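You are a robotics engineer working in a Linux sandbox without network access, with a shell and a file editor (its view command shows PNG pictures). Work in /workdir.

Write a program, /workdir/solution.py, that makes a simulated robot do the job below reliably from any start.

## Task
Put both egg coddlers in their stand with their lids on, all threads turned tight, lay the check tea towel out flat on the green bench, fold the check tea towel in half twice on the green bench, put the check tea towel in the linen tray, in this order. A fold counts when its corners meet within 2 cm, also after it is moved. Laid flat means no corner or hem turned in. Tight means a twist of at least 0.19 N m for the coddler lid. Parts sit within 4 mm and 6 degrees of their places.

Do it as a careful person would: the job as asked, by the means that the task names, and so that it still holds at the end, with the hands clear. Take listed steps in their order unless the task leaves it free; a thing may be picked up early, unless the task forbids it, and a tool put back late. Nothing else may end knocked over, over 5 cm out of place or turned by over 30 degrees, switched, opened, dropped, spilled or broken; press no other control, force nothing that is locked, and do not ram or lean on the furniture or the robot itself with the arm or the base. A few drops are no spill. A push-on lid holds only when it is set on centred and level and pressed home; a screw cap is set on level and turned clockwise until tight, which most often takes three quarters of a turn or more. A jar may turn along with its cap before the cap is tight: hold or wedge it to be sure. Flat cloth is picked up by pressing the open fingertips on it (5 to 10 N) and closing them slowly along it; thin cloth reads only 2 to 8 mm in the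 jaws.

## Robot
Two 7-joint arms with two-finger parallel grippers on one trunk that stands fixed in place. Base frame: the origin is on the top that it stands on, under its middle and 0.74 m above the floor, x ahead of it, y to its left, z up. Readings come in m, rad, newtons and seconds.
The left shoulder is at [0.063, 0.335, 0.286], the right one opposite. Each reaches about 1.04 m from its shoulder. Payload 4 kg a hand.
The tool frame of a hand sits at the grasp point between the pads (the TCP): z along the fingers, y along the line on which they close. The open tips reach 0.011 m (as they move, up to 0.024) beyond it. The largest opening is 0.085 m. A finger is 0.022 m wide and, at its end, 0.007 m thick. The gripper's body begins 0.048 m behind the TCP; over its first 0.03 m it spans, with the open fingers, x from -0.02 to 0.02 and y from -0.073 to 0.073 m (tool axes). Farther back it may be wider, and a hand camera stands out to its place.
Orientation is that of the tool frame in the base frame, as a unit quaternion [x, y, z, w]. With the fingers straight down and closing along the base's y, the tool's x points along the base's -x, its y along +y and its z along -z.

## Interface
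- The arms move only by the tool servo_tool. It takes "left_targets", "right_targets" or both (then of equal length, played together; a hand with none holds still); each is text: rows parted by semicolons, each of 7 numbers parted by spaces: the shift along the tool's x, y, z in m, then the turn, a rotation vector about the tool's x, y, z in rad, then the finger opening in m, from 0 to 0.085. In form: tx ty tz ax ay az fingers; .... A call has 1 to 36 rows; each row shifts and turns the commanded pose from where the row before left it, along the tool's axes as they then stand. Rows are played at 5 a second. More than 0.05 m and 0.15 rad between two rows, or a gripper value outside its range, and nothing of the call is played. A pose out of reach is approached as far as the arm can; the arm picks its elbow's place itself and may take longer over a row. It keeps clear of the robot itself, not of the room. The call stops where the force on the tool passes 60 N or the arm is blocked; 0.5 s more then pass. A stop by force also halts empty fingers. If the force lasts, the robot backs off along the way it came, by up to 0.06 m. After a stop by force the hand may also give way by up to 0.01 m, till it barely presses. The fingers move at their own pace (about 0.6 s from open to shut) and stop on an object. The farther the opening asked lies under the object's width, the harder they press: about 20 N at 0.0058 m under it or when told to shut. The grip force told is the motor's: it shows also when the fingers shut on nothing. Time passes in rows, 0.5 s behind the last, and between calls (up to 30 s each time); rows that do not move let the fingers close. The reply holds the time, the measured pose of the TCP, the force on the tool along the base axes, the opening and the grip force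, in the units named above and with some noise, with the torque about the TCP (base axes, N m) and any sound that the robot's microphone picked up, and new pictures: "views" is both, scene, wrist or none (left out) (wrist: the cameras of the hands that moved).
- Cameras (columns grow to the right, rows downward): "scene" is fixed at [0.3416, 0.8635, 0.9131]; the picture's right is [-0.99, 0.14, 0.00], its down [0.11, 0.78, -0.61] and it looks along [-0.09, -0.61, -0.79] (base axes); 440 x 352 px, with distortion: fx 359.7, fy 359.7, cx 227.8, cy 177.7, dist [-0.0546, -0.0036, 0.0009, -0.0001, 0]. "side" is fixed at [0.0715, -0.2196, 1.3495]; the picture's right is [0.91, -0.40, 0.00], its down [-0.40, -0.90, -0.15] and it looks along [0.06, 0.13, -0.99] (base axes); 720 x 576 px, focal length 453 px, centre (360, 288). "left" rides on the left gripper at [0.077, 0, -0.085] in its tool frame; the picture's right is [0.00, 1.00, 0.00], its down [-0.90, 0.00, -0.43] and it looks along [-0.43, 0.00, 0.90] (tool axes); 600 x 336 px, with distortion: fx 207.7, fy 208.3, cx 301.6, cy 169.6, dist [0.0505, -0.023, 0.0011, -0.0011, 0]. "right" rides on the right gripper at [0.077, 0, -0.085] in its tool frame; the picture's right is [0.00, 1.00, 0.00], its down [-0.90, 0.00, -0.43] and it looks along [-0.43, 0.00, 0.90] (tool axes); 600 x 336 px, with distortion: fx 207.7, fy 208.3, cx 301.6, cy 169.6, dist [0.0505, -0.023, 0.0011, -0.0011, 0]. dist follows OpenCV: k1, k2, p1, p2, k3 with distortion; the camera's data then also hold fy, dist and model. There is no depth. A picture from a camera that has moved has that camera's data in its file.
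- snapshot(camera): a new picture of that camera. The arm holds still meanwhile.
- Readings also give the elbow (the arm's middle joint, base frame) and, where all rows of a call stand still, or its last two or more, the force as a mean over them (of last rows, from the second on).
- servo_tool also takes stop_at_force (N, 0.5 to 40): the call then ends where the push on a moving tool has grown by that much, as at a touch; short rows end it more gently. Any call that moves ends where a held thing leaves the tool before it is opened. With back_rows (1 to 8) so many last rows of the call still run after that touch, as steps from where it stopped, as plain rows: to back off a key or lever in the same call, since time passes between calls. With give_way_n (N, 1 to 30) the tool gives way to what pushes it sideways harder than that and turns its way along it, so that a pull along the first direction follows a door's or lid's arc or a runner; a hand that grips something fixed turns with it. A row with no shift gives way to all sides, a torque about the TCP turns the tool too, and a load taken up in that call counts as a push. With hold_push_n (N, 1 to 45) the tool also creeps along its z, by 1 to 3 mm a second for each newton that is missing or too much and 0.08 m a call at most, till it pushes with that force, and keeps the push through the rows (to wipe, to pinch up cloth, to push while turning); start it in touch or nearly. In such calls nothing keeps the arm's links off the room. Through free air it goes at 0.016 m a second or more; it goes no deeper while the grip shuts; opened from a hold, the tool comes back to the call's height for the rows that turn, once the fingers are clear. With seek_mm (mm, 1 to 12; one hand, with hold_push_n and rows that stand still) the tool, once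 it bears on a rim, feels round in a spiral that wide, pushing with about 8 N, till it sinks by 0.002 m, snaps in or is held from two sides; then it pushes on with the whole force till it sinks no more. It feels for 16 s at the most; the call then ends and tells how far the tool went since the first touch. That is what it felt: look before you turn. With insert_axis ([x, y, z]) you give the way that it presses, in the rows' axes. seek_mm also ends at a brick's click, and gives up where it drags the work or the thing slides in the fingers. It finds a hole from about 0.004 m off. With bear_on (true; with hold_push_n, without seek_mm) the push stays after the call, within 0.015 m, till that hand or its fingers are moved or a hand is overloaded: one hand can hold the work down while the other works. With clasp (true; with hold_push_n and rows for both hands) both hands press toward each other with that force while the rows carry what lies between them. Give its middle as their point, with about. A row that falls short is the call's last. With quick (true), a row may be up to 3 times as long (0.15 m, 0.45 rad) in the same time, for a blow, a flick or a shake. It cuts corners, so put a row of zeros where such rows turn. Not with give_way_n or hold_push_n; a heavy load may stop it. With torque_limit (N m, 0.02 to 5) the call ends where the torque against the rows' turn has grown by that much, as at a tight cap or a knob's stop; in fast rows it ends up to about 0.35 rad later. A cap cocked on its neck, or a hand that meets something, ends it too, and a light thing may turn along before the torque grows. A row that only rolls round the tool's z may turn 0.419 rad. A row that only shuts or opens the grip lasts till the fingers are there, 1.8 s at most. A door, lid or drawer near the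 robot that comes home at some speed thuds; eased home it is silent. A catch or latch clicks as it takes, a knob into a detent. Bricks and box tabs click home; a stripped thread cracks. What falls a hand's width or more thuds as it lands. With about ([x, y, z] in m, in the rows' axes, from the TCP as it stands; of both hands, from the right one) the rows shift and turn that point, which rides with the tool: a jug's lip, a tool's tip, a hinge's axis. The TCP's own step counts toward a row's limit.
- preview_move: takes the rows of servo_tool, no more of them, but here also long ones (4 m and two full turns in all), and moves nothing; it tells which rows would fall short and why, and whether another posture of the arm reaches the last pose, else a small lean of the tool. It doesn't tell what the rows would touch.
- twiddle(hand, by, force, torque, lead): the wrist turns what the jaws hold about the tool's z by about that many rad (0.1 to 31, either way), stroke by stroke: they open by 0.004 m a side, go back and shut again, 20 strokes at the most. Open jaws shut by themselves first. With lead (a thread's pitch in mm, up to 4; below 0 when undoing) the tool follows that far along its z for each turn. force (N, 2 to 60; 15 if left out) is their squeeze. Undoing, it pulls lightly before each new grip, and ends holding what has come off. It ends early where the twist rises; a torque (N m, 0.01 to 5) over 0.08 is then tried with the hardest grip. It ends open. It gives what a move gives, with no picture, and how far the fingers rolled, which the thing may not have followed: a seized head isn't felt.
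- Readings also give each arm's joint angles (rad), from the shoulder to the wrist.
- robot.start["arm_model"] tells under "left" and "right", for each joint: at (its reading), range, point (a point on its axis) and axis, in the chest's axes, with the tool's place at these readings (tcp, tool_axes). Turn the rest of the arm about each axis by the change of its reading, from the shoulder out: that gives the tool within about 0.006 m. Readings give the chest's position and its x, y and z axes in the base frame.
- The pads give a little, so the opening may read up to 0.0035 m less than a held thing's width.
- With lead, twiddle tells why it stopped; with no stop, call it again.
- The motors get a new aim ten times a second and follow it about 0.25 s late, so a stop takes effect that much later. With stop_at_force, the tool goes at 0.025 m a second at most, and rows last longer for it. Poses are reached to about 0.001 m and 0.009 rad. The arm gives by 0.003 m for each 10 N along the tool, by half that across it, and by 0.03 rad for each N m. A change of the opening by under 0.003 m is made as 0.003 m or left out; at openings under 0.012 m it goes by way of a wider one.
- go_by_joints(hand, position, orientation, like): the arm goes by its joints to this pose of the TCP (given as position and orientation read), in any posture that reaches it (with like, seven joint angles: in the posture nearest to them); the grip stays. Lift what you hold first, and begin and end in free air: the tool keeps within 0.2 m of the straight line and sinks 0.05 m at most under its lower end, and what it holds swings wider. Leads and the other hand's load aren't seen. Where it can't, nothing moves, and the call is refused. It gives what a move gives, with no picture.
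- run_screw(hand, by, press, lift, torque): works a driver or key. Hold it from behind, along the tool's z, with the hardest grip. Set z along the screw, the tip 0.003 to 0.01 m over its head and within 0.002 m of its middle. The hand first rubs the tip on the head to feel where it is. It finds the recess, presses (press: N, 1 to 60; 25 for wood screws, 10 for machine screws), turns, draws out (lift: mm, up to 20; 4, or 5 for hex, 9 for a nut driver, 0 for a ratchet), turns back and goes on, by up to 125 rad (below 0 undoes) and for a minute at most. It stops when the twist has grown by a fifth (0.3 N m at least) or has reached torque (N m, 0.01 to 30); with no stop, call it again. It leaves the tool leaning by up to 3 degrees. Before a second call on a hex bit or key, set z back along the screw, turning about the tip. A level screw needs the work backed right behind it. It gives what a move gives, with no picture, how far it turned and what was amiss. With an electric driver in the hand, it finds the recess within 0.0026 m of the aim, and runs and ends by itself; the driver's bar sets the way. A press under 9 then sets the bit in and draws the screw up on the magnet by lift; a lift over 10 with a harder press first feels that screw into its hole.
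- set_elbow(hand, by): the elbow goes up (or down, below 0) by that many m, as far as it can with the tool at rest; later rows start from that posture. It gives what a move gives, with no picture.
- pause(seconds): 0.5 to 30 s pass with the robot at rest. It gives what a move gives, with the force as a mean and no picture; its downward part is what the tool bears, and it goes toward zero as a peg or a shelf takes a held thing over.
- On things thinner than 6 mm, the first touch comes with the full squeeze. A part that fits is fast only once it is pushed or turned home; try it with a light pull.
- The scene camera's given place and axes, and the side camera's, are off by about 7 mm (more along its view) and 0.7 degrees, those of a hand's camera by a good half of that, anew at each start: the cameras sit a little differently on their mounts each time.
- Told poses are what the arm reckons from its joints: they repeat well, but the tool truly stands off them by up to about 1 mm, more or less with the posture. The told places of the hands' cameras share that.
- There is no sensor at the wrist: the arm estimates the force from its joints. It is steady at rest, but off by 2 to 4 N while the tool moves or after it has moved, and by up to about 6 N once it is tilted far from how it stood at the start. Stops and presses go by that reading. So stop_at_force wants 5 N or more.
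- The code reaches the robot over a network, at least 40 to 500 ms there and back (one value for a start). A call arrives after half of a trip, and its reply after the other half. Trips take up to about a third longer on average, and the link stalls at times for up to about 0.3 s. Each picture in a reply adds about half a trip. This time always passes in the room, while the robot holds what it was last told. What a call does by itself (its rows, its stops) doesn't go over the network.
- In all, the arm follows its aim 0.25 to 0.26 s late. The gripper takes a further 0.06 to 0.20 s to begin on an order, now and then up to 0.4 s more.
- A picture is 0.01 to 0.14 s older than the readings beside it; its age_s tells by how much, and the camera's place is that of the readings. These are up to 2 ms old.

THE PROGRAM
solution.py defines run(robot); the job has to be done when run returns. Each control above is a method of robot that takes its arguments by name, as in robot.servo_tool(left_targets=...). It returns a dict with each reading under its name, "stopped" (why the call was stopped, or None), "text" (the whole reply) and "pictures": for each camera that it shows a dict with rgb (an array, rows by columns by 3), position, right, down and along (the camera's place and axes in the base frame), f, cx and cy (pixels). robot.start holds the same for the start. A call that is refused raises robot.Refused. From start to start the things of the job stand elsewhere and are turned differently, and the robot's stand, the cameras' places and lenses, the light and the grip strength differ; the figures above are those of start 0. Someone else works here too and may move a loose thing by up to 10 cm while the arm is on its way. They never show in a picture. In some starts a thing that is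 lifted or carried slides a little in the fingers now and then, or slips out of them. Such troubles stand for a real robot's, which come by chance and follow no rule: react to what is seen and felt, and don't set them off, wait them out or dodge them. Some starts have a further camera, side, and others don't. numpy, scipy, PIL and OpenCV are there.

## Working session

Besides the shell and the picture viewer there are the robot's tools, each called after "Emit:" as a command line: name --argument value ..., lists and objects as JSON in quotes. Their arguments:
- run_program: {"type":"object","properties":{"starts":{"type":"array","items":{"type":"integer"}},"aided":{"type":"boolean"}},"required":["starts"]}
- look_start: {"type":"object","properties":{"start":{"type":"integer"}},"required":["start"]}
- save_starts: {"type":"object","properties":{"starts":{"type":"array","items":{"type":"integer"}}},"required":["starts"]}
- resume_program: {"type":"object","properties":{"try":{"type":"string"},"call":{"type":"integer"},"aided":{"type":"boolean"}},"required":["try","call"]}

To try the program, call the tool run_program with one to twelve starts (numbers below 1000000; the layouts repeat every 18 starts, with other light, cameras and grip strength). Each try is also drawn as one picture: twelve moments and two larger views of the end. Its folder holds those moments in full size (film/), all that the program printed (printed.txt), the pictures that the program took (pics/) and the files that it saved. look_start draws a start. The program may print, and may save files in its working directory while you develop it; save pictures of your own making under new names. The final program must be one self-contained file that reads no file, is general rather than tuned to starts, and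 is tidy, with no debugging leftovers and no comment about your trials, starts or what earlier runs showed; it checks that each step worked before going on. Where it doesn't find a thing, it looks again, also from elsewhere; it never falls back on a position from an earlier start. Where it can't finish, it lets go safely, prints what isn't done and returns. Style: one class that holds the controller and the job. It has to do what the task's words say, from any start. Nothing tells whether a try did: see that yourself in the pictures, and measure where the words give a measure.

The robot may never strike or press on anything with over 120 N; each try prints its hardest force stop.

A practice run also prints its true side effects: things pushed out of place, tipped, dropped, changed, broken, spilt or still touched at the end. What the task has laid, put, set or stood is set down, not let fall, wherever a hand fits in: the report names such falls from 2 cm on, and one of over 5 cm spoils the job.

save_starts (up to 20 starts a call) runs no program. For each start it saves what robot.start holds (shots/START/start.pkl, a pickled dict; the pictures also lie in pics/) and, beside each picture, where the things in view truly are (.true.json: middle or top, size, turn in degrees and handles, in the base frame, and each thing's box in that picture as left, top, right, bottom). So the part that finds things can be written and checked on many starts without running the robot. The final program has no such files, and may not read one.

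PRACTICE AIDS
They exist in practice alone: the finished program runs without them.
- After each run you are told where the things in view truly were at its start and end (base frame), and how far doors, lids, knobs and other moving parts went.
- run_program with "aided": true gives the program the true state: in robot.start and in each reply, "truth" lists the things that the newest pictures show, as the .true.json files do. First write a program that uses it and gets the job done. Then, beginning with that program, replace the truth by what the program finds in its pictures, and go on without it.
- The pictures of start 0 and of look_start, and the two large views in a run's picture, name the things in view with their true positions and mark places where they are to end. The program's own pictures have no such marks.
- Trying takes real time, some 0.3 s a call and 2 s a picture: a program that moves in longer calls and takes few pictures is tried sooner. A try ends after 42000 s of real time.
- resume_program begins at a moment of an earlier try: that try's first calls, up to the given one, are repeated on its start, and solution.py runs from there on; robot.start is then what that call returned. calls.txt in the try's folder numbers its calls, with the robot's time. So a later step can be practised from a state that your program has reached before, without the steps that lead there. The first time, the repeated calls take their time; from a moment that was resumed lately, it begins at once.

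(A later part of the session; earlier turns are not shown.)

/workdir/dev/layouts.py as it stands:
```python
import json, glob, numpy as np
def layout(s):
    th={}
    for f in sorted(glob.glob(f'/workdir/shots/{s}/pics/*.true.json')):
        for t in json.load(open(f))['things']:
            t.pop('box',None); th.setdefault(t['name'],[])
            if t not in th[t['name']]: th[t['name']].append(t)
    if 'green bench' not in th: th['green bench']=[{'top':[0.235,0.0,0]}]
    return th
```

```bash
cd /workdir; cat src/50_towel.py src/90_run.py
```

```text
    # ------------------------------------------------------------------ the tray

    def view(self, height=0.43):
        """Pictures from both hands above the work, with the towel mapped from them."""
        middle = np.clip(self.lane, -0.06, 0.06)
        x = 0.31 if height > 0.35 else max(0.31, self.bench["front"] - 0.2)
        self.travel_both({hand: stance((x, middle + side * 0.14), height, 0, 0.17)
                          for hand, side in zip(HANDS, (1, -1))}, 0.042)
        pictures = [self.look(hand) for hand in HANDS]
        for picture in pictures:
            self.hide(picture, self.settled)
        self.map_towel(pictures)
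        return pictures

    def see_tray(self):
        for height in (0.43, 0.3):
            for tray in sorted(self.search("tray", self.view(height), 3), key=lambda tray: -tray["score"]):
                if tray["score"] > 0.15:
                    self.things = self.settled + [tray]
                    return tray
        raise RuntimeError("the tray cannot be found")

    def plan_slide(self, tray, at, turn):
        """The route to a grip on the tray's wall, and the path on which the hand then slides it."""
        states = np.vstack([np.r_[tray["at"], 0], np.r_[(tray["at"] + at) / 2, turn / 2], np.r_[at, turn]])
        states[1, 0] = max(states[1, 0], min(states[:, 0].max(), 0.29))
        states = np.vstack([states[0], blend(states[:-1], states[1:], 4).reshape(-1, 3)])
        yaws = tray["yaw"] + states[:, 2]
        for tilt in (0, -0.25, 0.25, -0.5, 0.5):
            slides = []
            for quarter in range(4):
                out = heading(yaws + quarter * np.pi / 2)
                wall = states[:, :2] + (TRAY[quarter % 2] - 0.0035) * out
                for flip in (-1, 1):
                    slides.append(stance(wall, 0.015 + 0.011 * abs(np.sin(tilt)), bearing(flip * leftward(out)), tilt))
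            slides = np.array(slides)
            slides[..., 3] = np.unwrap(slides[..., 3])
            slides[..., :3] -= TIP * tool_axes(slides)[..., 2]
            there = self.routes("right", self.pose("right"), slides[:, 0], 0.14)
            slides[..., 3] += there[:, -1, 3:4] - slides[:, :1, 3]
            room = self.slack("right", np.hstack([there, slides]), 0.03, (tray,))
            merit = 0.02 + 0.005 * (np.arange(8) // 2 % 2) - 0.006 * abs(self.twist("right", slides)).max(1)
            best = np.argmax(np.minimum(room, 0.012) + (room > 0.005) * merit)
            if room[best] > 0.002:
                return there[best], slides[best]
        return None

    def slide_tray(self, at, yaw, play=0.012):
        """Slide the tray along the bench by its wall, till it is seen to stand at this place."""
        for _ in range(5):
            tray = self.see_tray()
            turn = wrap(2 * (yaw - tray["yaw"])) / 2
            if norm(tray["at"] - at) < play and abs(turn) < 7 * play:
                return tray
            self.park("left")
            plan = self.planned("right", lambda: self.plan_slide(tray, at, turn))
            if plan is None:
                raise RuntimeError("no grip on the tray is in reach")
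            route, slide = plan
            self.go("right", np.vstack([route[:-5], raised(slide[0], 0.035)]), grip=0.03)
            if not self.move("right", slide[0], step=0.012, stop_at_force=12) and self.fingers("right", 0) > 0.003:
                self.note("tray", "right")
                self.tray_home = self.tray_home or dict(tray)
                self.play(self.paced({"right": slide}, 0.02, ease=True))
            self.fingers("right", 0.022)
            self.move("right", raised(self.pose("right"), 0.07))
        raise RuntimeError("the tray does not go where it should")

    def beside_stand(self, ys, wide, deep):
        """How far a strip of this size along the front edge, at each of these ys, stays from the stand."""
        posts = np.array([cylinder for thing in self.settled for cylinder in self.cylinders(thing)])
        aside = np.maximum(abs(posts[:, 1] - ys[:, None]) - wide / 2, 0)
        return (np.hypot(np.maximum(self.bench["front"] - deep - posts[:, 0], 0), aside) - posts[:, 2]).min(1)

    def clear_lane(self):
        """Choose the strip along the front edge on which the towel is spread, and part tray and towel."""
        lanes, right = np.arange(-0.25, 0.15, 0.005), self.bench["right"]
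        beside = lanes - LONG / 2 - 0.03 - TRAY[1]
        room = np.minimum(self.beside_stand(lanes, LONG, SHORT + 0.015), (beside - right - 0.03) / 2)
        best = np.argmax(np.minimum(room, 0.02) - 0.05 * abs(lanes))
        self.lane = lanes[best]
        tray = self.see_tray()
        if np.sum(self.inside_tray(tray, self.cloth) > 0.012) > 10:
            self.fetch()
            return
        if self.points(tray)[:, 1].max() > self.lane - LONG / 2 - 0.025:
            y = np.clip(right + 0.09, beside[best] - 0.03, beside[best])
            self.slide_tray(np.array([self.bench["front"] - 0.15, y]), 0, 0.02)
        self.lane_clear = True

    @staticmethod
    def inside_tray(tray, places):
        """How far these places lie inside the tray's outer edge."""
        axes = heading(tray["yaw"] + np.array([0, np.pi / 2]))
        return (TRAY - abs((places - tray["at"]) @ axes.T)).min(-1)

    # ------------------------------------------------------------------ the towel

    def middle(self, wide, deep, aim=0.0):
        """The y nearest to aim for a strip of this size between the tray and the stand."""
        ys = np.linspace(self.lane - max(LONG - wide, 0) / 2, max(self.lane, aim), 50)
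        return ys[np.argmax(np.minimum(self.beside_stand(ys, wide, deep), 0.02) - 0.05 * abs(ys - aim))]

    def over_edge(self, length, apart, end, y):
        """Stations that let cloth of this length hang, then draw it in over the bench's front edge."""
        front, high = self.bench["front"], length + 0.025
        return np.array([(x, y, z, 0, apart) for x, z in (
            (front - 0.15, high), (front + 0.045, high - 0.01), (front + 0.06, high / 2), (front + 0.045, 0.073),
            (front - 0.02, 0.048), (end + 0.03, 0.028), (end, 0.02), (end, 0.005))])

    def draw_in(self, apart):
        """Stations that lay the towel out behind an edge that is held this far apart."""
        front, length = self.bench["front"], (SHORT if apart > SHORT else LONG) - BITE
        wide = max(apart + 0.03, SHORT)
        for end in np.linspace(max(front - 0.02 - length, 0.18), front - SHORT + 0.02, 6):
            y = self.middle(wide, front - end + BITE)
            if y > self.lane - 0.01 and self.beside_stand(np.array([y]), wide, front - end + BITE)[0] > 0.01:
                break
        return self.over_edge(length, apart, end, y)

    def lay_away(self, apart):
        """Stations that lay the towel out away from the robot, till the held hem hangs over the front edge."""
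        start = max(self.bench["front"] - 0.335, 0.18)
        return np.array([(start + ahead, self.lane, z, 0, apart) for ahead, z in (
            (0, 0.31), (0.1, 0.26), (0.22, 0.17), (0.305, 0.075), (0.365, 0.04), (0.37, 0.01))])

    def draw_out(self, places, closings, way):
        """Hang the towel from two places, stretch it and lay it that way. False if they are out of reach."""
        paths = self.plan_pair(places, closings, way(norm(places[0] - places[1])))
        if paths and self.hang(paths, stretch=True):
            self.lay(way(self.apart() - 0.003))
        return bool(paths)

    def shake_out(self):
        """Draw out a towel that shows no hem by two places far apart, rather on its free far side."""
        depth = ndimage.distance_transform_edt(self.towel["cloth"]) * FINE
        ring = self.towel["origin"] + FINE * np.argwhere(abs(depth - min(0.028, depth.max() / 2)) < FINE)
        ring = ring[np.min([norm(ring - base) for base in self.base.values()], 0) > 0.22]
        ways = heading(self.chance.uniform(-1.2, 1.2, (12, 1)) + np.array([1, -1]) * self.chance.uniform(1, np.pi / 2))
        pairs = ring[np.argmax(ways @ ring.T, -1)] if len(ring) else []
        for places in sorted(pairs, key=lambda pair: -norm(pair[0] - pair[1])):
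            line = places[0] - places[1]
            if norm(line) > 0.1 and self.draw_out(places, [leftward(unit(line))] * 2, self.draw_in):
                return
        self.fetch()

    def hem_grips(self, hem, corners):
        """Where to pinch a hem near its two ends, and the ways into the cloth there."""
        places, inwards = [], []
        for piece, corner, sense in zip((hem[9::-1], hem[-10:]), corners, (-1, 1)):
            onward = unit(piece[-2] - piece[0])
            inward = sense * leftward(onward)
            place = piece[-3] + (BITE - 0.001) * inward
            beyond = self.extent(place - 0.01 * inward, onward) - 0.018 if corner else 0
            places.append(place + (beyond - self.misses % 3 * (0.006 if corner else 0.02)) * onward)
            inwards.append(inward)
        return np.array(places), np.array(inwards)

    @staticmethod
    def whole(hem, corners):
        """Whether this is one of the long hems, from corner to corner."""
        return all(corners) and norm(hem[0] - hem[-1]) > LONG - 0.055

    def lay_by_hem(self, hem, corners):
        """Draw the towel out by a hem. False if that is out of reach.

        A hem that is drawn in ends up rolled. So a whole long one is laid away, to hang free over the edge.
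        """
        places, inwards = self.hem_grips(hem, corners)
        facing = abs(self.station(places)[3])
        return (facing > 1.1 and self.whole(hem, corners) and self.draw_out(places[::-1], inwards[::-1], self.lay_away)
                or facing < 2 and self.draw_out(places, inwards, self.draw_in)
                or facing > 1.1 and self.draw_out(places[::-1], inwards[::-1], self.draw_in))

    def promise(self, candidate):
        """How much drawing the towel out by this hem is likely to help. The near one was held last."""
        hem, corners = candidate
        _, _, _, facing, length = self.station(hem[[0, -1]])
        return (length + 0.02 * sum(corners) + 0.1 * self.whole(hem, corners) - 0.12 * (abs(facing) < 0.5)
                + 0.02 * (abs(facing) < 2) + self.chance.uniform(0, 0.03 + 0.03 * self.misses))

    def pull_in(self):
        """Pull a towel that lies flat, but hangs over the front edge, onto the bench. False if it does not."""
        corners = self.outline()[0]
        near, front = corners[[3, 0]], self.bench["front"]
        along = unit(near[0] - near[1])
        if (corners[1:3, 0].min() < front - 0.01 or near[:, 0].min() < front - SHORT - 0.005 or along[1] < 0.96
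                or abs(norm(near[0] - near[1]) - LONG) > 0.03):
            return False
        for inset in (0.03, 0.05, 0.08):
            places = near + np.outer((-inset, inset), along) - 0.03 * leftward(along)
            goals = np.array([(front - SHORT + 0.015, self.lane + side * (LONG / 2 - inset + 0.002)) for side in (1, -1)])
            if self.drag(places, goals):
                return True
        return False

    def measures(self, wide, deep, play):
        """Whether the towel lies as a clean rectangle of this size along y and x."""
        corners, stray = self.outline()
        sides = norm(corners - np.roll(corners, -1, 0)) - (deep, wide, deep, wide)
        self.note("sides %s stray %.4f" % (sides, stray))
        return stray < 0.012 and abs(sides - 0.003).max() < play

    def spread(self):
        """Do what brings the towel a step nearer to lying flat."""
        hems = sorted((hem for hem in self.hems() if len(hem[0]) > 42), key=self.promise, reverse=True)
        if not self.pull_in() and not any(self.lay_by_hem(*hem) for hem in hems):
            self.shake_out()

    def fold_once(self):
        """Lift the towel by its middle line, and draw it in askew so that one half trails on the other."""
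        corners = self.outline()[0]
        ends = (corners[[0, 1]] + corners[[3, 2]]) / 2
        along = unit(ends[1] - ends[0])
        places = ends + np.outer((1, -1), (0.02 + 0.004 * self.misses) * along)
        end = self.bench["front"] + JUT - SHORT / 2 * np.sin(SKEW) - (LONG / 2 - 0.021) * np.cos(SKEW)
        stations = self.over_edge(LONG / 2, norm(places[1] - places[0]), end, self.middle(0.42, 0.28, -0.02) - 0.026)
        stations[:, 1] += (stations[:, 0] - end) * np.tan(SKEW)
        stations[:, 3] = SKEW * np.clip(np.arange(len(stations)) / 2 - 0.5, 0, 1)
        for order in (-1, 1) if ends[0, 1] > -0.02 else (1, -1):
            if paths := self.plan_pair(places[::order] + order * 0.001 * leftward(along), [leftward(along)] * 2, stations):
                if self.hang(paths, push=18):
                    self.lay(stations)
                return
        self.shake_out()

    def plan_turn_over(self, corners):
        """Paths on which the hands take the towel's right side over to its left one, like a page."""
        along = unit(corners[1] - corners[0] + corners[2] - corners[3])
        inward = leftward(along)
        arc = np.array([(0, 0), (0.04, 0.025), (0.2, 0.065), (0.5, 0.085), (0.8, 0.055), (0.97, 0.025), (1, 0.011)])
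        tips = {}
        for hand, (start, end), aside, bite, rolls in (
                ("left", corners[[0, 3]], 0.021, 0.028, (0, 0.1, 0.1, 0, -0.2, -0.3, -0.3)),
                ("right", corners[[1, 2]], -0.011, 0.024, (0.87, 0.8, 0.6, 0.2, -0.1, -0.3, -0.3))):
            start, end = start + aside * along + bite * inward, end + aside * along - bite * inward
            way = stance(start + arc[:, :1] * (end - start), arc[:, 1], bearing(along))
            way[:, 5] = rolls
            tips[hand] = np.vstack([way[0], blend(way[:-1], way[1:], 2).reshape(-1, 6)])
        paths = {hand: self.lean(hand, tips[hand], tips[other][:, :2]) for hand, other in (HANDS, HANDS[::-1])}
        return paths if self.feasible(paths, 0.03, self.find("tray")) else None, inward

    def fold_again(self):
        """Take both layers at the jutting corner and at the first fold, and turn the right half over the left."""
        corners = self.outline()[0]
        paths, inward = self.plan_turn_over(corners)
        self.note("sides: jut %.4f skew %.3f" % (corners[1, 0] - self.bench["front"], bearing(inward) - np.pi / 2))
        if not paths:
            raise RuntimeError("the towel's corners are out of reach")
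        self.hover(paths, 0.042)
        self.nip("right", paths["right"][0], -inward)
        self.pinch({"left": paths["left"]}, 0.042, 13, inward, 0.003)
        if self.pinching():
            self.together({hand: path[1:] for hand, path in paths.items()})
            self.note("turned over")
        self.release()

    def plan_stow(self, tray):
        """Grips on the towel's last fold, the way into the cloth there, and the stations over the tray's rim."""
        ends = self.outline()[0][:2]
        along = unit(ends[1] - ends[0])
        inward = leftward(along)
        places = ends + np.outer((1, -1), (0.021 + 0.004 * self.misses) * along) + 0.038 * inward
        across = heading(wrap(2 * tray["yaw"]) / 2 + np.pi / 2)
        pair = tray["at"] + np.outer((1, -1), leftward(across)) * norm(places[0] - places[1]) / 2
        stations = np.array([self.station(pair + aside * across, z) for aside, z in (
            (0.15, 0.15), (0.135, 0.135), (0.09, 0.1), (0.03, 0.06), (-0.03, 0.035), (-0.055, 0.025), (-0.055, 0.014))])
        return self.plan_pair(places, [inward] * 2, stations, (*self.find("tray"), tray), (0, 0.02, 0.13)), inward, stations

    def stow(self):
        """Bring the tray beside the folded towel, hang the towel by its last fold and draw it in over the rim."""
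        beside = self.cloth[:, 1].min() - TRAY[1] - 0.028
        for x in sorted(np.arange(0.3, self.bench["front"] - 0.14, 0.03), key=lambda x: abs(x - 0.38)):
            if self.plan_stow(dict(at=np.array([x, beside]), yaw=0.0))[0]:
                tray = self.slide_tray(np.array([x, beside]), 0)
                self.lane_clear = False
                self.view(0.28)
                paths, inward, stations = self.plan_stow(tray)
                if paths and self.measures(SHORT / 2, LONG / 2, 0.013):
                    if self.hang(paths, width=0.05, push=20, inward=inward, step=0.005):
                        self.lay(stations)
                    return
        self.fetch()

    def stowed(self):
        """Whether the towel lies inside the tray, still folded."""
        tray = self.see_tray()
        return self.inside_tray(tray, self.cloth).min() > 0.004 and self.measures(SHORT / 2 - 0.007, LONG / 2, 0.017)

    def towel_step(self):
        """Look at the towel, and do the next thing that it needs. Returns False if there is nothing left to do.

        folds counts the folds since it lay flat. What does not come out cleanly is spread out anew.
        """
        if self.folds is None:
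            if not self.lane_clear:
                self.clear_lane()
                return True
            self.view()
            if len(self.cloth) == 0:
                raise RuntimeError("the towel cannot be found")
            if self.measures(LONG, SHORT, 0.013):
                self.folds = 1
                self.fold_once()
            else:
                self.spread()
            return True
        self.view(0.28)
        if self.measures(SHORT, LONG / 2, 0.012):
            self.folds = 2
            self.fold_again()
        elif self.folds == 2 and self.stowed():
            return False
        elif self.folds == 2 and self.measures(SHORT / 2, LONG / 2, 0.012):
            self.stow()
        else:
            self.folds = None
        return True

    def do_towel(self):
        troubles = 0
        for _ in range(70):
            try:
                if not self.towel_step():
                    return
            except RuntimeError as trouble:
                print(f"Trying again: {trouble}.")
                self.put_cloth_down()
                troubles += 1
                if troubles % 3 == 0:
                    self.folds, self.lane_clear = None, False
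        raise RuntimeError("the towel keeps going wrong")

    def return_tray(self):
        if self.tray_home:
            self.slide_tray(self.tray_home["at"], self.tray_home["yaw"])

    # ------------------------------------------------------------------ the job

    def run(self):
        steps = [(self.get_ready, "looking round"), (self.do_coddlers, "closing the coddlers and standing them in their stand"),
                 (self.do_towel, "spreading and folding the towel and putting it in the tray"),
                 (self.return_tray, "putting the tray back")]
        try:
            while steps:
                steps[0][0]()
                steps.pop(0)
        except RuntimeError as trouble:
            print(f"Stopped, because {trouble}. Not done: {'; '.join(what for _, what in steps)}.")
        for hand in HANDS:
            try:
                self.park(hand)
            except RuntimeError as trouble:
                print(f"The {hand} hand stays where it is: {trouble}.")


def run(robot):
    Job(robot).run()
```

```bash
cd /workdir; time python3 dev/t8.py -q 2>&1 | cut -c1-420; cat dev/t8.py
```

```text
0 ok sim 109 cpu 3 lane 0.000 | f1 24 | f2 y0.03 ['other@10/13 0.004'] ['other@10/13 0.004'] [[[0.0, 0.0], [0.0, -0.3]], [[0.0, 0.87], [0.05, -0.25]]] | stow -29(l:other@4/9) -29(l:other@4/9) -29(l:other@4/9) -29(l:other@4/9) -29(l:other@4/9)
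1 the towel's corners are out of reach sim 68 cpu 1 tray(0.38,-0.49 t0.00) lane -0.105 | f1 24 | f2 y-0.07 ['other@12/13 -0.004'] ['other@12/13 -0.004'] [[[0.0, 0.0], [0.0, -0.3]], [[0.0, 0.87], [0.0, -0.3]]]
2 ok sim 143 cpu 3 tray(0.38,-0.38 t0.00) lane 0.000 | f1 24 | f2 y0.03 ['other@12/13 0.001'] ['other@12/13 0.001'] [[[0.0, 0.0], [-0.05, -0.3]], [[0.0, 0.87], [0.0, -0.3]]] | stow -13(l:other@4/9) -13(l:other@4/9) -13(l:other@4/9) tray(0.29,-0.33 t0.00)
3 the towel's corners are out of reach sim 70 cpu 1 tray(0.38,-0.50 t0.00) lane -0.120 | f1 24 | f2 y-0.08 ['other@12/13 -0.004'] ['other@12/13 -0.004'] [[[0.0, 0.0], [0.0, -0.3]], [[0.0, 0.87], [0.0, -0.3]]]
4 the towel's corners are out of reach sim 66 cpu 1 tray(0.38,-0.49 t0.00) lane -0.105 | f1 24 | f2 y-0.04 ['other@12/13 -0.003'] ['other@12/13 -0.003'] [[[0.0, 0.0], [0.0, -0.3]], [[0.0, 0.87], [0.0, -0.3]]]
5 the towel's corners are out of reach sim 72 cpu 1 tray(0.42,-0.53 t0.00) lane -0.175 | f1 24 | f2 y0.01 ['other@10/13 -0.011'] ['other@10/13 -0.011'] [[[0.0, 0.0], [0.0, -0.3]], [[0.0, 0.87], [0.05, -0.3]]]
6 the towel's corners are out of reach sim 70 cpu 1 tray(0.42,-0.52 t0.00) lane -0.140 | f1 24 | f2 y-0.10 ['other@12/13 -0.008'] ['other@12/13 -0.008'] [[[0.0, 0.0], [0.0, -0.3]], [[0.0, 0.87], [0.0, -0.3]]]
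7 ok sim 109 cpu 3 lane 0.000 | f1 24 | f2 y0.03 ['other@10/13 0.004'] ['other@10/13 0.004'] [[[0.0, 0.0], [0.0, -0.3]], [[0.0, 0.87], [0.05, -0.25]]] | stow -29(l:other@4/9) -29(l:other@4/9) -29(l:other@4/9) -29(l:other@4/9) -29(l:other@4/9)
8 the towel's corners are out of reach sim 70 cpu 1 tray(0.42,-0.41 t0.00) lane -0.025 | f1 24 | f2 y0.01 ['other@10/13 -0.011'] ['other@10/13 -0.011'] [[[0.0, 0.0], [0.0, -0.3]], [[0.0, 0.87], [0.05, -0.3]]]
9 the towel's corners are out of reach sim 73 cpu 1 tray(0.42,-0.40 t0.00) lane -0.015 | f1 24 | f2 y0.01 ['other@10/13 -0.011'] ['other@10/13 -0.011'] [[[0.0, 0.0], [0.0, -0.3]], [[0.0, 0.87], [0.05, -0.3]]]
10 ok sim 109 cpu 3 lane 0.000 | f1 24 | f2 y0.03 ['other@10/13 0.004'] ['other@10/13 0.004'] [[[0.0, 0.0], [0.0, -0.3]], [[0.0, 0.87], [0.05, -0.25]]] | stow -29(l:other@4/9) -29(l:other@4/9) -29(l:other@4/9) -29(l:other@4/9) -29(l:other@4/9)
11 ok sim 144 cpu 3 tray(0.42,-0.38 t0.00) lane 0.000 | f1 24 | f2 y0.03 ['other@10/13 0.004'] ['other@10/13 0.004'] [[[0.0, 0.0], [0.0, -0.3]], [[0.0, 0.87], [0.05, -0.25]]] | stow -29(l:other@4/9) -29(l:other@4/9) -29(l:other@4/9) -29(l:other@4/9) -29(l:other@4/9) tray(0.37,-0.27 t0.00)
12 the towel's corners are out of reach sim 70 cpu 1 tray(0.38,-0.46 t0.00) lane -0.080 | f1 24 | f2 y-0.04 ['other@12/13 -0.002'] ['other@12/13 -0.002'] [[[0.0, 0.0], [0.0, -0.3]], [[0.0, 0.87], [0.0, -0.3]]]
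13 the towel's corners are out of reach sim 71 cpu 1 tray(0.42,-0.50 t0.00) lane -0.120 | f1 24 | f2 y-0.08 ['other@12/13 -0.007'] ['other@12/13 -0.007'] [[[0.0, 0.0], [0.0, -0.3]], [[0.0, 0.87], [0.0, -0.3]]]
14 the towel's corners are out of reach sim 72 cpu 1 tray(0.33,-0.32 t0.00) lane 0.035 | f1 13/0.05,0.05 | f2 y0.06 ['other@10/13 -0.039'] ['other@10/13 -0.039'] [[[0.0, 0.0], [-0.05, -0.1]], [[0.0, 0.87], [0.0, -0.3]]]
15 the towel's corners are out of reach sim 68 cpu 1 tray(0.42,-0.45 t0.00) lane -0.065 | f1 24 | f2 y0.01 ['other@10/13 -0.011'] ['other@10/13 -0.011'] [[[0.0, 0.0], [0.0, -0.3]], [[0.0, 0.87], [0.05, -0.3]]]
16 the towel's corners are out of reach sim 70 cpu 1 tray(0.33,-0.32 t0.00) lane 0.035 | f1 13/0.05,0.05 | f2 y0.06 ['other@10/13 -0.039'] ['other@10/13 -0.039'] [[[0.0, 0.0], [-0.05, -0.1]], [[0.0, 0.87], [0.0, -0.3]]]
17 ok sim 144 cpu 3 tray(0.38,-0.56 t0.00) lane -0.210 | f1 14 | f2 y0.01 ['other@12/13 0.004'] ['other@12/13 0.004'] [[[0.0, 0.0], [0.0, -0.3]], [[0.0, 0.87], [0.0, -0.3]]] | stow -13(l:other@4/9) -13(l:other@4/9) -13(l:other@4/9) tray(0.30,-0.41 t0.00)
"""offline feasibility of the towel stage with ideal states"""
exec(open('/workdir/dev/fake.py').read())
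KIND={'egg coddler':'jar','coddler lid':'lid','coddler stand':'stand','dry tray':'tray'}
class T(DevJob):
    expect=0.004
    def note(s,tag,*a):
        if tag.startswith('room'): 
            R=list(map(float,tag[6:tag.index(']')].split())); k=np.argmax(R); w=min([(float(x[1][k].split()[1].split('[')[0]),x[0][0]+':'+x[1][k].split()[0]) for x in WHY[-4:]])
            s.info.append('%.0f'%(1000*R[k])+('('+w[1]+')')*(R[k]<0.004)); s.why=WHY[-4:]
    def look(s,*a): return dict(seen=np.zeros((9,9),np.float32))
    def hide(s,*a): pass
    def map_towel(s,*a): pass
    def search(s,*a): return [dict(s.tray,score=1)]
    def plan_slide(s,tray,at,turn):
        r=Job.plan_slide(s,tray,at,turn)
        if r: s.tray=dict(tray,at=at,yaw=tray['yaw']+turn); s.info.append('tray(%.2f,%.2f t%.2f)'%(*at,r[1][0,4]))
        return r
    def fly_both(s,*a):
        r=Job.fly_both(s,*a)
        if not r:
            s.info.append('X')
            if V: builtins.print(s.info[-4:],[(h,w[:3]) for h,w in WHY[-2:]])
        return r
    def unwind(s,h,p): s.info.append('U'); Job.unwind(s,h,p)
    def outline(s): return s.rect,0
    def measures(s,*a): return True
    def extent(s,p,d,most=0): return np.full(p.shape[:-1],0.018)
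    def plan_pair(s,*a,**k):
        r=Job.plan_pair(s,*a,**k)
        if r: s.info[-1]+='/%.2f,%.2f'%(max(abs(p[0,4]) for p in r.values()),max(norm(p[:,4:]).max() for p in r.values()))
        elif V: builtins.print(s.info[-2:],s.why)
        return r
    def feasible(s,paths,*a):
        r=Job.feasible(s,paths,*a); s.info.append('%s %s %s'%(WHY[-2][1],WHY[-1][1],[p[[0,-1],4:].round(2).tolist() for p in paths.values()])); return r
    def lay(s,st): s.last={0:st}; Job.lay(s,st)
    def box(s,x1,deep,y,wide): s.rect=np.array([(x1-deep,y-wide/2),(x1,y-wide/2),(x1,y+wide/2),(x1-deep,y+wide/2)])
    def main(s):
        b=s.true('green bench')[0]['top']; s.bench=dict(back=b[0]-.34,front=b[0]+.34,right=b[1]-.59,left=b[1]+.59); F=s.bench['front']
        th={KIND[t['name']]:dict(kind=KIND[t['name']],at=np.array((t.get('centre') or t['top'])[:2]),z=0.0,yaw=np.radians(t['yaw']+90)) for t in s.truth if t['name'] in KIND}
        s.tray=th['tray']; s.things=[th['stand']]
        s.settled=[th['stand']]+[dict(kind='coddler',at=w,z=WELL_FLOOR,yaw=0) for w in s.wells()]; s.things=s.settled+[s.tray]
        for h in HANDS[::-1]: Job.unwind(s,h,s.rest(h))
        s.clear_lane(); s.info.append('lane %.3f'%s.lane)
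        P=grid(0,F,-.7,.7,FINE); c=np.array(s.true('check tea towel')[0]['centre'][:2]); s.towel=dict(origin=P[0,0],cloth=np.float32(norm(P-c)<0.11))
        def hem(tag,a,b):
            s.info.append('| '+tag); r=s.lay_by_hem(np.linspace(a,b,int(norm(np.subtract(a,b))/.004)),(True,True)); s.view()
            if not r: s.info.append('NO')
        L=s.lane
        if not Q:
            s.info.append('| shake'); s.shake_out(); s.view()
            hem('near',(F-.335,L+.2),(F-.335,L-.2))
            st=s.draw_in(.27); M=st[-1,1]; x0=st[-1,0]-.03; s.info.append('M %.2f x0 %.2f'%(M,x0)); x1=min(F-.01,x0+.42)
            hem('rside',(x0,M-.156),(x1,M-.156))
            hem('lside',(x1,M+.156),(x0,M+.156))
            hem('far',(F-.02,L-.2),(F-.02,L+.2))
            s.box(F,.24,L,LONG); s.info.append('| pull %s'%s.pull_in()); s.view()
        s.box(F-.02,SHORT,L,LONG); s.info.append('| f1'); s.fold_once(); st=s.last[0][-1]; s.view(.28)
        a=heading(st[3]); i=leftward(a); m=st[:2]+.195*a
        s.rect=np.array([m-.216*a-.157*i,m-.157*i,m+.157*i,m-.216*a+.157*i]); s.info.append('| f2 y%.2f'%m[1]); s.fold_again(); s.view(.28)
        s.rect[:2]+=.157*i; s.cloth=s.rect; s.info.append('| stow'); s.stow(); s.return_tray()
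V='-v' in sys.argv; Q='-q' in sys.argv; args=[a for a in sys.argv[1:] if a[0]!='-']
for n in (map(int,args) if args else range(18)):
    r=Fake(n); j=r.job=T(r); j.info=[]; t0=time.time()
    try: j.main(); res='ok'
    except RuntimeError as e:
        res=str(e)
        if V: builtins.print(WHY[-2:])
    builtins.print(n,res,'sim %.0f cpu %.0f'%(r.t,time.time()-t0),' '.join(j.info).replace('/0.00,0.00',''),flush=True)
real	0m29.822s
user	0m29.450s
sys	0m0.330s
```

```bash
cd /workdir; for f in devbase.py y1.py y2.py y3.py rc.py zz.py z5.py bz.sh rep.sh mk.py v1.py; do echo "#### $f"; cat dev/$f; done; cat build.sh
```

```text
#### devbase.py

# ======================= DEV =======================
import builtins, pickle, traceback
np.set_printoptions(precision=4, suppress=True, linewidth=200)
_log=open('log.txt','w')
def log(*a): builtins.print(*a,file=_log,flush=True)
def print(*a): log('PRINT',*a); builtins.print(*[str(x)[:90] for x in a])
class DevJob(Job):
    def __init__(s,robot):
        s.truth=robot.start.get('truth'); s.npic=0; s.ncall=0
        Job.__init__(s,robot)
        s.layout=None
    def call(s,control,**a):
        r=Job.call(s,control,**a); s.ncall+=1
        if r.get('truth'):
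            names={t['name'] for t in r['truth']}
            s.truth=r['truth']+[t for t in (s.truth or []) if t['name'] not in names]
        if r.get('stopped'): log('  [%d] stopped:'%s.ncall,r['stopped'][:110])
        return r
    def true(s,name): return [t for t in s.truth or [] if t['name']==name]
    def look(s,hand,tag=''):
        p=Job.look(s,hand); s.npic+=1
        q={k:v for k,v in p.items() if k in('rgb','position','right','down','along','f','fy','cx','cy','dist','hand','gap','angles','gaps')}
        q['truth']=s.truth; q['tag']=tag; q['pose']=s.pose(hand); q['call']=s.ncall
        pickle.dump(q,open('look%03d.pkl'%s.npic,'wb')); return p
    def note(s,tag,hand='left'):
        r=s.now; p=s.pose(hand); extra=''
        if s.truth and s.true('egg coddler'):
            a,b=[min(s.true(n),key=lambda t:norm(np.array(t['centre'][:2])-p[:2])) for n in('egg coddler','coddler lid')]
            extra='jar %s %s lid %s tilt %s rel %d'%(a['centre'],a.get('tilt'),b['centre'],b.get('tilt'),(a['yaw']-b['yaw'])%360)
        log('[%d] %.0fs'%(s.ncall,r['time_s']),tag,p,'gap',r[hand+'_finger_gap'],r[hand+'_grip_force'],'F',r[hand+'_wrist_force'],'Mz',r[hand+'_moment'][2],extra)
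    def errors(s,things):
        out=[]
        for t in things:
            n={'jar':'egg coddler','coddler':'egg coddler','lid':'coddler lid','stand':'coddler stand','tray':'dry tray'}[t['kind']]
            c=[np.array((u.get('centre') or u['top'])[:2]) for u in s.true(n)]
            if c: out.append('%s %s (%.2f)'%(t['kind'],np.round(1000*min((t['at']-x for x in c),key=norm),1),t.get('score',0)))
        return ' '.join(out)
    def locate(s,thing,picture,*a):
        try: Job.locate(s,thing,picture,*a)
        finally: log('  [%d] locate pic %d'%(s.ncall,s.npic),s.errors([dict(thing,score=s.fit(dict(thing),[picture]))]))
    def sort_out(s,pictures):
        Job.sort_out(s,pictures); log('[%d] survey'%s.ncall,s.bench,s.errors(s.things))
    def calibrate(s,pictures):
        Job.calibrate(s,pictures); log('calibrated',len(pictures),s.mount[pictures[0]['hand']]*1000)
    def main(s): pass
def run(robot):
    job=Experiment(robot)
    try: job.main()
    except Exception: log(traceback.format_exc()); builtins.print('FAILED',traceback.format_exc()[-200:])
#### y1.py
class Towel(DevJob):
    LIMIT=99
    def know(s):
        K={'egg coddler':'jar','coddler lid':'lid','coddler stand':'stand','dry tray':'tray'}
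        s.things=[dict(kind=K[t['name']],at=np.array((t.get('centre') or t['top'])[:2]),z=0.0,yaw=np.radians(t['yaw']+90)) for t in s.truth if t['name'] in K]
        s.settled=[t for t in s.things if t['kind']!='tray']
    def state(s):
        t=s.true('check tea towel')
        if not t: return ''
        t=t[0]; c=np.array(t['own_corners'])
        return '%s open %s top %s'%(str(np.round(1000*c).astype(int).tolist()).replace(', ',','),t.get('lies_open'),t.get('top_z'))
    def scene(s,tag):
        r=s.call('snapshot',camera='scene'); s.nsc=getattr(s,'nsc',0)+1
        cv2.imwrite('sc%02d_%s.png'%(s.nsc,tag),r['pictures']['scene']['rgb'][:,:,::-1])
    def note(s,tag,hand='left'):
        if not s.towel: return DevJob.note(s,tag,hand)
        if tag[:4] in('room','side'): return log('  ',tag)
        log('[%d] %.0fs'%(s.ncall,s.now['time_s']),tag,*['%s %.4f F%s'%(s.pose(h).round(3),s.gap(h),np.round(s.now[h+'_wrist_force'])) for h in HANDS])
    def view(s,height=0.43):
        p=Job.view(s,height); log('[%d] %.0fs VIEW pics %d'%(s.ncall,s.now['time_s'],s.npic),s.state())
        pickle.dump(dict(bench=s.bench,mount=s.mount,settled=s.settled,lane=s.lane,tray_home=s.tray_home),open('state.pkl','wb')); return p
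    def hems(s):
        h=Job.hems(s); log('   hems',[(int(100*norm(r[0]-r[-1])+2),int(c[0]),int(c[1])) for r,c in h])
        s.rounds=getattr(s,'rounds',0)+1
        if s.rounds>s.LIMIT: raise SystemError('limit')
        return h
    def lay_by_hem(s,row,c): log('  ACT hem',int(100*norm(row[0]-row[-1])+2),'c%d'%sum(c),row[0],row[-1]); return Job.lay_by_hem(s,row,c)
    def shake_out(s): log('  ACT shake'); Job.shake_out(s)
    def drag(s,*a): log('  ACT drag'); return Job.drag(s,*a)
    def lay_away(s,*a): log('  away'); return Job.lay_away(s,*a)
    def fold_once(s): log('  ACT fold1'); Job.fold_once(s)
    def fold_again(s): log('  ACT fold2'); Job.fold_again(s)
    def fetch(s): log('  ACT fetch'); Job.fetch(s)
    def stow(s): log('  ACT stow'); Job.stow(s)
    def lay(s,p): s.note('hang'); s.scene('hang'); return Job.lay(s,p)
    def unwind(s,h,p): log('   unwind',h); Job.unwind(s,h,p)
    def see_tray(s):
        t=Job.see_tray(s); u=s.true('dry tray'); log('   tray',t['at'],np.degrees(wrap(2*t['yaw'])/2).round(1),s.errors([t]),u and (u[0]['yaw']+180)%180-90); return t
    def clear_lane(s): Job.clear_lane(s); log('lane',s.lane,s.bench)
#### y2.py
class Experiment(Towel):
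    LIMIT=9
    def main(s):
        s.know(); s.get_ready(); s.do_towel(); s.return_tray()
#### y3.py
class Experiment(Towel):
    LIMIT=10
    def main(s):
        s.run(); log('END',s.now['time_s'],s.state())
#### rc.py
class Resumed(Towel):
    """base for resumed experiments; the start is told by the stand's place"""
    def __init__(s,robot):
        robot.start.setdefault('arm_model',MODEL); robot.start.setdefault('chest position',CHEST)
        DevJob.__init__(s,robot)
        for h in HANDS: s.grip[h]=0.0 if s.gap(h)<0.012 else min(round(s.gap(h),3),OPEN)
        s.call('snapshot',camera='scene'); s.know(); at=s.find('stand')[0]['at']
        s.number=min(STATES,key=lambda n:min(norm(np.array(t['at'])-at) for t in STATES[n]['settled'] if t['kind']=='stand')); st=STATES[s.number]
        s.bench=st['bench']; s.lane=st['lane']; s.mount={h:np.array(m) for h,m in st['mount'].items()}; s.towel={'x':1}
        s.tray_home=dict(s.find('tray')[0]) if s.find('tray') else None
        log('start',s.number,s.state())
    def corners(s): return np.array(s.true('check tea towel')[0]['own_corners'])
    def scene(s,tag): Towel.scene(s,tag); log('   scene',tag,s.state())
    def tips(s,place,z,yaw,tilt=0,roll=0):
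        p=np.array([place[0],place[1],z,yaw,tilt,roll],float); p[:3]-=TIP*tool_axes(p)[:,2]; return p
    def say(s,*a): log(*a); builtins.print(*a)
#### zz.py
class Trial(Resumed):
    shots=0
    def jaws(s,tag,hands=('right',)):
        for h in hands:
            r=s.call('snapshot',camera=h); s.shots+=1
            cv2.imwrite('j%02d_%s.png'%(s.shots,tag),r['pictures'][h]['rgb'][120:290,215:385,::-1])
        s.note(tag); log('      ',s.state())
    def spread(s):
        c=s.corners(); return round(1000*norm(c[:,None]-c).max())
#### z5.py
class Experiment(Trial):
    push,rows=28,14
    def pinch(s,paths,inward=np.zeros(2),width=0.035,step=0.0):
        gaps=width*(1-np.clip(np.arange(-5,s.rows+2)/s.rows,0,1))
        rolls=np.minimum(step/(gaps+0.007),0.2); rows={}
        for hand,path in paths.items():
            rows[hand]=path[0]-stance(np.outer(gaps/2+TIP*rolls,inward)); rows[hand][:,5]=rolls*(leftward(heading(path[0,3]))@inward)
        s.press_along(rows,gaps,s.push,step/2); s.jaws('pinched',('left',))
    def lay(s,st): s.jaws('hang',('left',)); Job.lay(s,st)
    def release(s): s.jaws('laid',('left',)); Job.release(s)
    def fold2(s,w):
        corners=s.outline()[0]
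        ends=(corners[[0,1]]+corners[[3,2]])/2; along=unit(ends[1]-ends[0])
        places=ends+np.outer((0.016,-0.02),along)
        stations=s.over_edge(SHORT/2,norm(places[1]-places[0]),s.bench['front']-0.02-SHORT/2,0.03)
        for order in (-1,1):
            if paths:=s.plan_pair(places[::order],[leftward(along)]*2,stations):
                if s.hang(paths,(np.zeros(2),w)): s.lay(stations)
                return order
    def stow(s):
        c=s.outline()[0]
        tray=s.slide_tray(np.array([s.bench['front']-0.19,c[:,1].min()-TRAY[1]-0.03]),0)
        s.view(0.28)
        places,inward=s.side_grips(s.outline()[0][[3,0]],0.038)
        across=heading(wrap(2*tray['yaw'])/2+np.pi/2)
        pair=tray['at']+np.outer((1,-1),leftward(across))*norm(places[0]-places[1])/2
        stations=np.array([s.station(pair+aside*across,z) for aside,z in ((0.15,0.15),(0.135,0.135),(0.09,0.1),(0.03,0.06),(-0.03,0.035),(-0.055,0.025),(-0.055,0.014))])
        if paths:=s.plan_pair(places,[inward]*2,stations,(tray,),(0.05,0,0.13)):
            if s.hang(paths,(inward,0.036+RUN_UP,0.005)): s.lay(stations)
    def main(s):
        s.view(0.28); order=s.fold2(0.05); s.view(0.28); s.measures(LONG/2,SHORT/2,0.012); s.say('fold2',order,s.spread(),s.state())
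        s.push=20; s.rows=10
        s.stow(); s.view(0.28); s.say('stow',s.spread(),s.state())
#### bz.sh
#!/bin/bash
cd /workdir; ./build.sh dev/devbase.py dev/y1.py dev/model.py dev/states.py dev/rc.py dev/zz.py dev/$1.py && python3 -c "import ast;ast.parse(open('solution.py').read())"; date
#### rep.sh
#!/bin/bash
# rep.sh [grep pattern] : sheet of the newest run's jaw pictures, scene pictures and top views
cd /workdir; date; d=$(ls -d runs/*_start* | tail -1); grep -E "${1:-sides|Error|room|stopped}" $d/log.txt | cut -c1-200
python3 dev/top.py $(grep -o 'VIEW pics [0-9]*' $d/log.txt | awk -v d=$(basename $d) 'NR>1{print d":"$3":0.17"}') 2>&1 | tail -1
python3 - $d <<'P'
import sys,glob,cv2,numpy as np,os
d=sys.argv[1]; rows=[cv2.imread('view/a.png')]
def strip(fs,scale,crop=None):
    ims=[]
    for f in fs:
        im=cv2.imread(f); im=im[crop] if crop else im; im=cv2.resize(im,None,fx=scale,fy=scale,interpolation=cv2.INTER_CUBIC); cv2.putText(im,os.path.basename(f)[:-4],(2,12),0,0.4,(0,255,255),1); ims.append(im)
    n=max(1,1600//ims[0].shape[1]) if ims else 1
    return [np.hstack(ims[i:i+n]) for i in range(0,len(ims),n)]
rows+=strip(sorted(glob.glob(d+'/j*.png')),1.17)+strip(sorted(glob.glob(d+'/sc*.png')),2,(slice(150,350),slice(110,310)))
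W=max(r.shape[1] for r in rows); cv2.imwrite('view/b.png',np.vstack([cv2.copyMakeBorder(r,0,0,0,W-r.shape[1],0) for r in rows]))
P
#### mk.py
"""mk.py RUN_start... : writes dev/states.py with the state of these tries, for resumed experiments"""
import pickle,sys,numpy as np
out={}
for d in sys.argv[1:]:
    st=pickle.load(open(f'/workdir/runs/{d}/state.pkl','rb')); n=int(d.split('start')[1])
    f=lambda v: v.tolist() if hasattr(v,'tolist') else {k:f(x) for k,x in v.items()} if isinstance(v,dict) else [f(x) for x in v] if isinstance(v,list) else v
    out[n]=f(st)
open('/workdir/dev/states.py','w').write('STATES=%r\n'%out)
#### v1.py
"""sheet of the views of a run: python3 dev/v1.py RUN start..."""
exec(open('/workdir/dev/t7.py').read().split("if __name__")[0])
import re
def views(d):
    st=pickle.load(open(f'/workdir/runs/{d}/state.pkl','rb')); n=int(d.split('start')[1]); j=job(n); j.bench=st['bench']; j.mount=st['mount']; j.settled=st['settled']; j.lane=st['lane']
    txt=open(f'/workdir/runs/{d}/log.txt').read(); out=[]
    parts=re.split(r'VIEW pics (\d+)',txt)
    for k,rest in zip(parts[1::2],parts[2::2]):
        acts=re.findall(r'ACT (\w+ ?\d*)',rest); o=re.search(r'open (\S+)',rest)
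        out.append((int(k),'+'.join(a.replace(' ','') for a in acts),o and o.group(1),'sides' in rest or 'ACT stow' in rest or 'ACT stow' in txt[:txt.index('VIEW pics '+k)]))
    def load(k):
        pics=[j.develop(pickle.load(open(f'/workdir/runs/{d}/look%03d.pkl'%i,'rb'))) for i in (k-1,k)]
        for p in pics: j.hide(p,j.settled)
        j.map_towel(pics); return pics
    return j,out,load
def show(j,pics,box=None,cell=0.0027,marks=True):
    box=box or (j.bench['front']-.47,j.bench['front']+.01,j.lane-.27,j.lane+.27)
    P=grid(*box,cell); ims=[];D=[]
    for l in pics:
        px=j.project(l,np.dstack([P,np.full(P.shape[:2],0.002)])); ims.append(sample(l['rgb'],px)); D.append(norm(P-l['position'][:2])-(sample(l['seen'],px)>0.99))
    im=np.take_along_axis(np.array(ims),np.argmin(D,0)[None,...,None],0)[0].copy(); U=lambda p:tuple(map(int,((p[:2]-P[0,0])/cell)[::-1].round()))
    if not marks: return im
    m=np.uint8(j.towel_at('cloth',P)>0.5); cv2.drawContours(im,cv2.findContours(m,0,1)[0],-1,(0,90,0),1)
    for row,cs in j.hems():
        cv2.polylines(im,[np.int32([U(d) for d in row])],False,(0,0,255),2); cv2.putText(im,'%d'%(100*norm(row[0]-row[-1])+2),U(row[len(row)//2]),0,0.45,(0,0,0),1)
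        for d,k in zip(row[[0,-1]],cs):
            if k: cv2.circle(im,U(d),5,(255,255,0),1)
    return im
if __name__=='__main__':
    ims=[];lab=[]
    for n in sys.argv[2:]:
        j,out,load=views(f'{sys.argv[1]}_start{n}')
        for k,a,o,use in out:
            if use: ims.append(show(j,load(k))); lab.append(f'{n} p{k} {o} {a}'[:24])
    sheet(ims,8,labels=lab)
#!/bin/bash
# build.sh [dev files...] : concatenates src/*.py (and dev overrides) into solution.py
cd /workdir; cat src/*.py "$@" > solution.py
```

```bash
cd /workdir; cat dev/fake.py; cat dev/z1.py | head -60
```

```text
"""Kinematic stand-in for the robot, to test planning offline."""
import sys,pickle,json,os,time
sys.path.insert(0,'/workdir/dev')
from layouts import layout
os.makedirs('/tmp/fake',exist_ok=True); os.chdir('/tmp/fake')
exec(open('/workdir/solution.py').read())
class Fake:
    class Refused(Exception): pass
    def __init__(s,n):
        s.start=pickle.load(open(f'/workdir/shots/{n}/start.pkl','rb'))
        s.start['truth']=[dict(t,name=k) for k,v in layout(n).items() for t in v]
        s.job=None; s.t=0
    def state(s,h,q,gap):
        P,A,tcp,R=s.job.chain(h,q[None])
        return {h+'_position':tcp[0].tolist(),h+'_orientation':Rotation.from_matrix(R[0]).as_quat().tolist(),h+'_joint angles':q.tolist(),h+'_finger_gap':gap,'stopped':None,'time_s':s.t,h+'_wrist_force':[0,0,0],h+'_moment':[0,0,0]}
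    def servo_tool(s,**kw):
        out={}
        for h in HANDS:
            if h+'_targets' not in kw: continue
            rows=np.array([r.split() for r in kw[h+'_targets'].split(';')],float); assert len(rows)<=36
            p=np.array(s.job.now[h+'_position']); R=Rotation.from_quat(s.job.now[h+'_orientation']); path=[]
            for r in rows:
                assert norm(r[:3])<=0.05 and (norm(r[3:6])<=0.15 or (norm(r[:5])<1e-6 and abs(r[5])<0.419)),r
                p=p+R.apply(r[:3]); R=R*Rotation.from_rotvec(r[3:6]); a=R.as_matrix()
                path.append(np.r_[p,bearing(a[:,0]),np.arcsin(a[2,0]),np.arctan2(-a[2,1],-a[2,2])])
            q=s.job.follow(h,np.array(path)[None])[0][0,-1]
            g=rows[-1,6] or getattr(s.job,'expect',0.002)
            out.update(s.state(h,q,g))
        s.t+=len(rows)*0.2+0.8; out['time_s']=s.t
        return out
    def go_by_joints(s,hand,position,orientation,like):
        a=Rotation.from_quat(orientation).as_matrix(); yaw=np.arctan2(a[0,1],-a[1,1])
        p=np.r_[position,bearing(a[:,0]),np.arcsin(a[2,0]),np.arctan2(-a[2,1],-a[2,2])]; s.t+=9
        return s.state(hand,s.job.follow(hand,np.tile(p,(1,8,1)),np.array(like))[0][0,-1],s.job.gap(hand))
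    def set_elbow(s,hand,by):
        q=np.array(s.job.now[hand+'_joint angles']); p=s.job.pose(hand); s.t+=3
        for _ in range(30):
            c=np.tile(q,(3,1)); c[:,2]+=[-0.1,0,0.1]; c=s.job.follow(hand,np.tile(p,(3,1,1)),c)[0][:,-1]
            q=c[np.argmax(s.job.chain(hand,c)[0][:,3,2])]
        return s.state(hand,q,s.job.gap(hand))
    def snapshot(s,camera): s.t+=0.5; return {'pictures':{camera:{}}}
import inspect,re,textwrap
_src=open('/workdir/solution.py').read(); _a=_src.index('    def slack('); _b=_src.index('    def routes(')
NAMES=['joint','elbow','miss','fixed','own','wall','bench','things','other']; WHY=[]
def _why(hand,rooms,course):
    names=NAMES if len(rooms)==9 else NAMES[:7]+NAMES[8:]
    out=[]
    for i in range(rooms.shape[1]):
        k,t=np.unravel_index(np.argmin(rooms[:,i]),rooms[:,i].shape); out.append('%s@%d/%d %.3f'%(names[k],t,rooms.shape[2],rooms[k,i,t])+(str(course[i,t].round(1)) if k==0 else ''))
    WHY.append((hand,out))
exec(textwrap.dedent(_src[_a:_b]).replace('    return np.min(rooms, axis=(0, 2))','    _why(hand,rooms,course); return np.min(rooms, axis=(0, 2))')); Job.slack=slack
class Experiment(Resumed):
    def touch(s,hand,place,yaw):
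        s.go(hand,s.tips(place,0.03,yaw),grip=0.0); s.move(hand,s.tips(place,0.005,yaw)); out=[]
        for f in (6,13,28):
            s.roll(hand,[0]*6,0.0,hold_push_n=f); out.append((round(1000*s.pose(hand)[2],2),round(s.now[hand+'_wrist_force'][2],1)))
        s.move(hand,s.tips(place,0.03,yaw)); log('touch',place,out)
    def plow(s,edges,inward,yaws,w,m,h,push=13):
        def at(hand,gap,z):
            sg=np.sign(leftward(heading(yaws[hand]))@inward)
            return s.tips(edges[hand]+inward*(w-m-gap/2),z,yaws[hand],0,sg*min(h/(gap+0.007),0.2))
        s.travel_both({k:at(k,w,0.055) for k in HANDS},w)
        s.together({k:at(k,w,h/2+0.001) for k in HANDS},0.025)
        s.play({k:np.tile(s.pose(k),(5,1)) for k in HANDS},hold_push_n=push); s.note('pressed'); log('   M',*[s.now[k+'_moment'] for k in HANDS])
        gaps=w*(1-np.clip(np.arange(-1,12)/9,0,1))
        s.play({k:at_height(np.array([at(k,g,0) for g in gaps]),s.pose(k)[2]) for k in HANDS},dict.fromkeys(HANDS,gaps),hold_push_n=push); s.note('plowed')
    def main(s):
        c=s.corners(); far=c[:,0].mean(); near=far-0.208; y0=c[:,1].min()+0.001; y1=c[:,1].max()
        s.move('right',s.tips((0.42,-0.2),0.1,0)); s.touch('right',(0.42,-0.19),0); s.touch('right',(0.42,-0.1),0); s.move('right',s.tips((0.42,-0.14),0.2,0))
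        edges={'right':np.array([far-0.02,y0]),'left':np.array([near+0.02,y0])}; yaws={'right':0,'left':-np.pi}
        w,m=0.042,0.014; bite=w-m
        s.plow(edges,np.array([0,1.]),yaws,w,m,0.003); s.scene('plowed')
        a=y0+bite; b=y1-bite
        def way(k,pts): return np.array([s.tips((edges[k][0],a+t*(b-a)),z,yaws[k],0,r*np.cos(yaws[k])) for t,z,r in pts])
        s.together({k:way(k,[(0.04,0.025,0.15),(0.2,0.065,0.1)]) for k in HANDS}); s.note('up'); s.scene('up')
        s.together({k:way(k,[(0.5,0.085,0),(0.8,0.055,-0.2),(0.97,0.025,-0.3),(1,0.013,-0.3)]) for k in HANDS}); s.note('over'); s.scene('over')
        s.release(); s.scene('released'); s.view(0.28); s.say(s.state())
```

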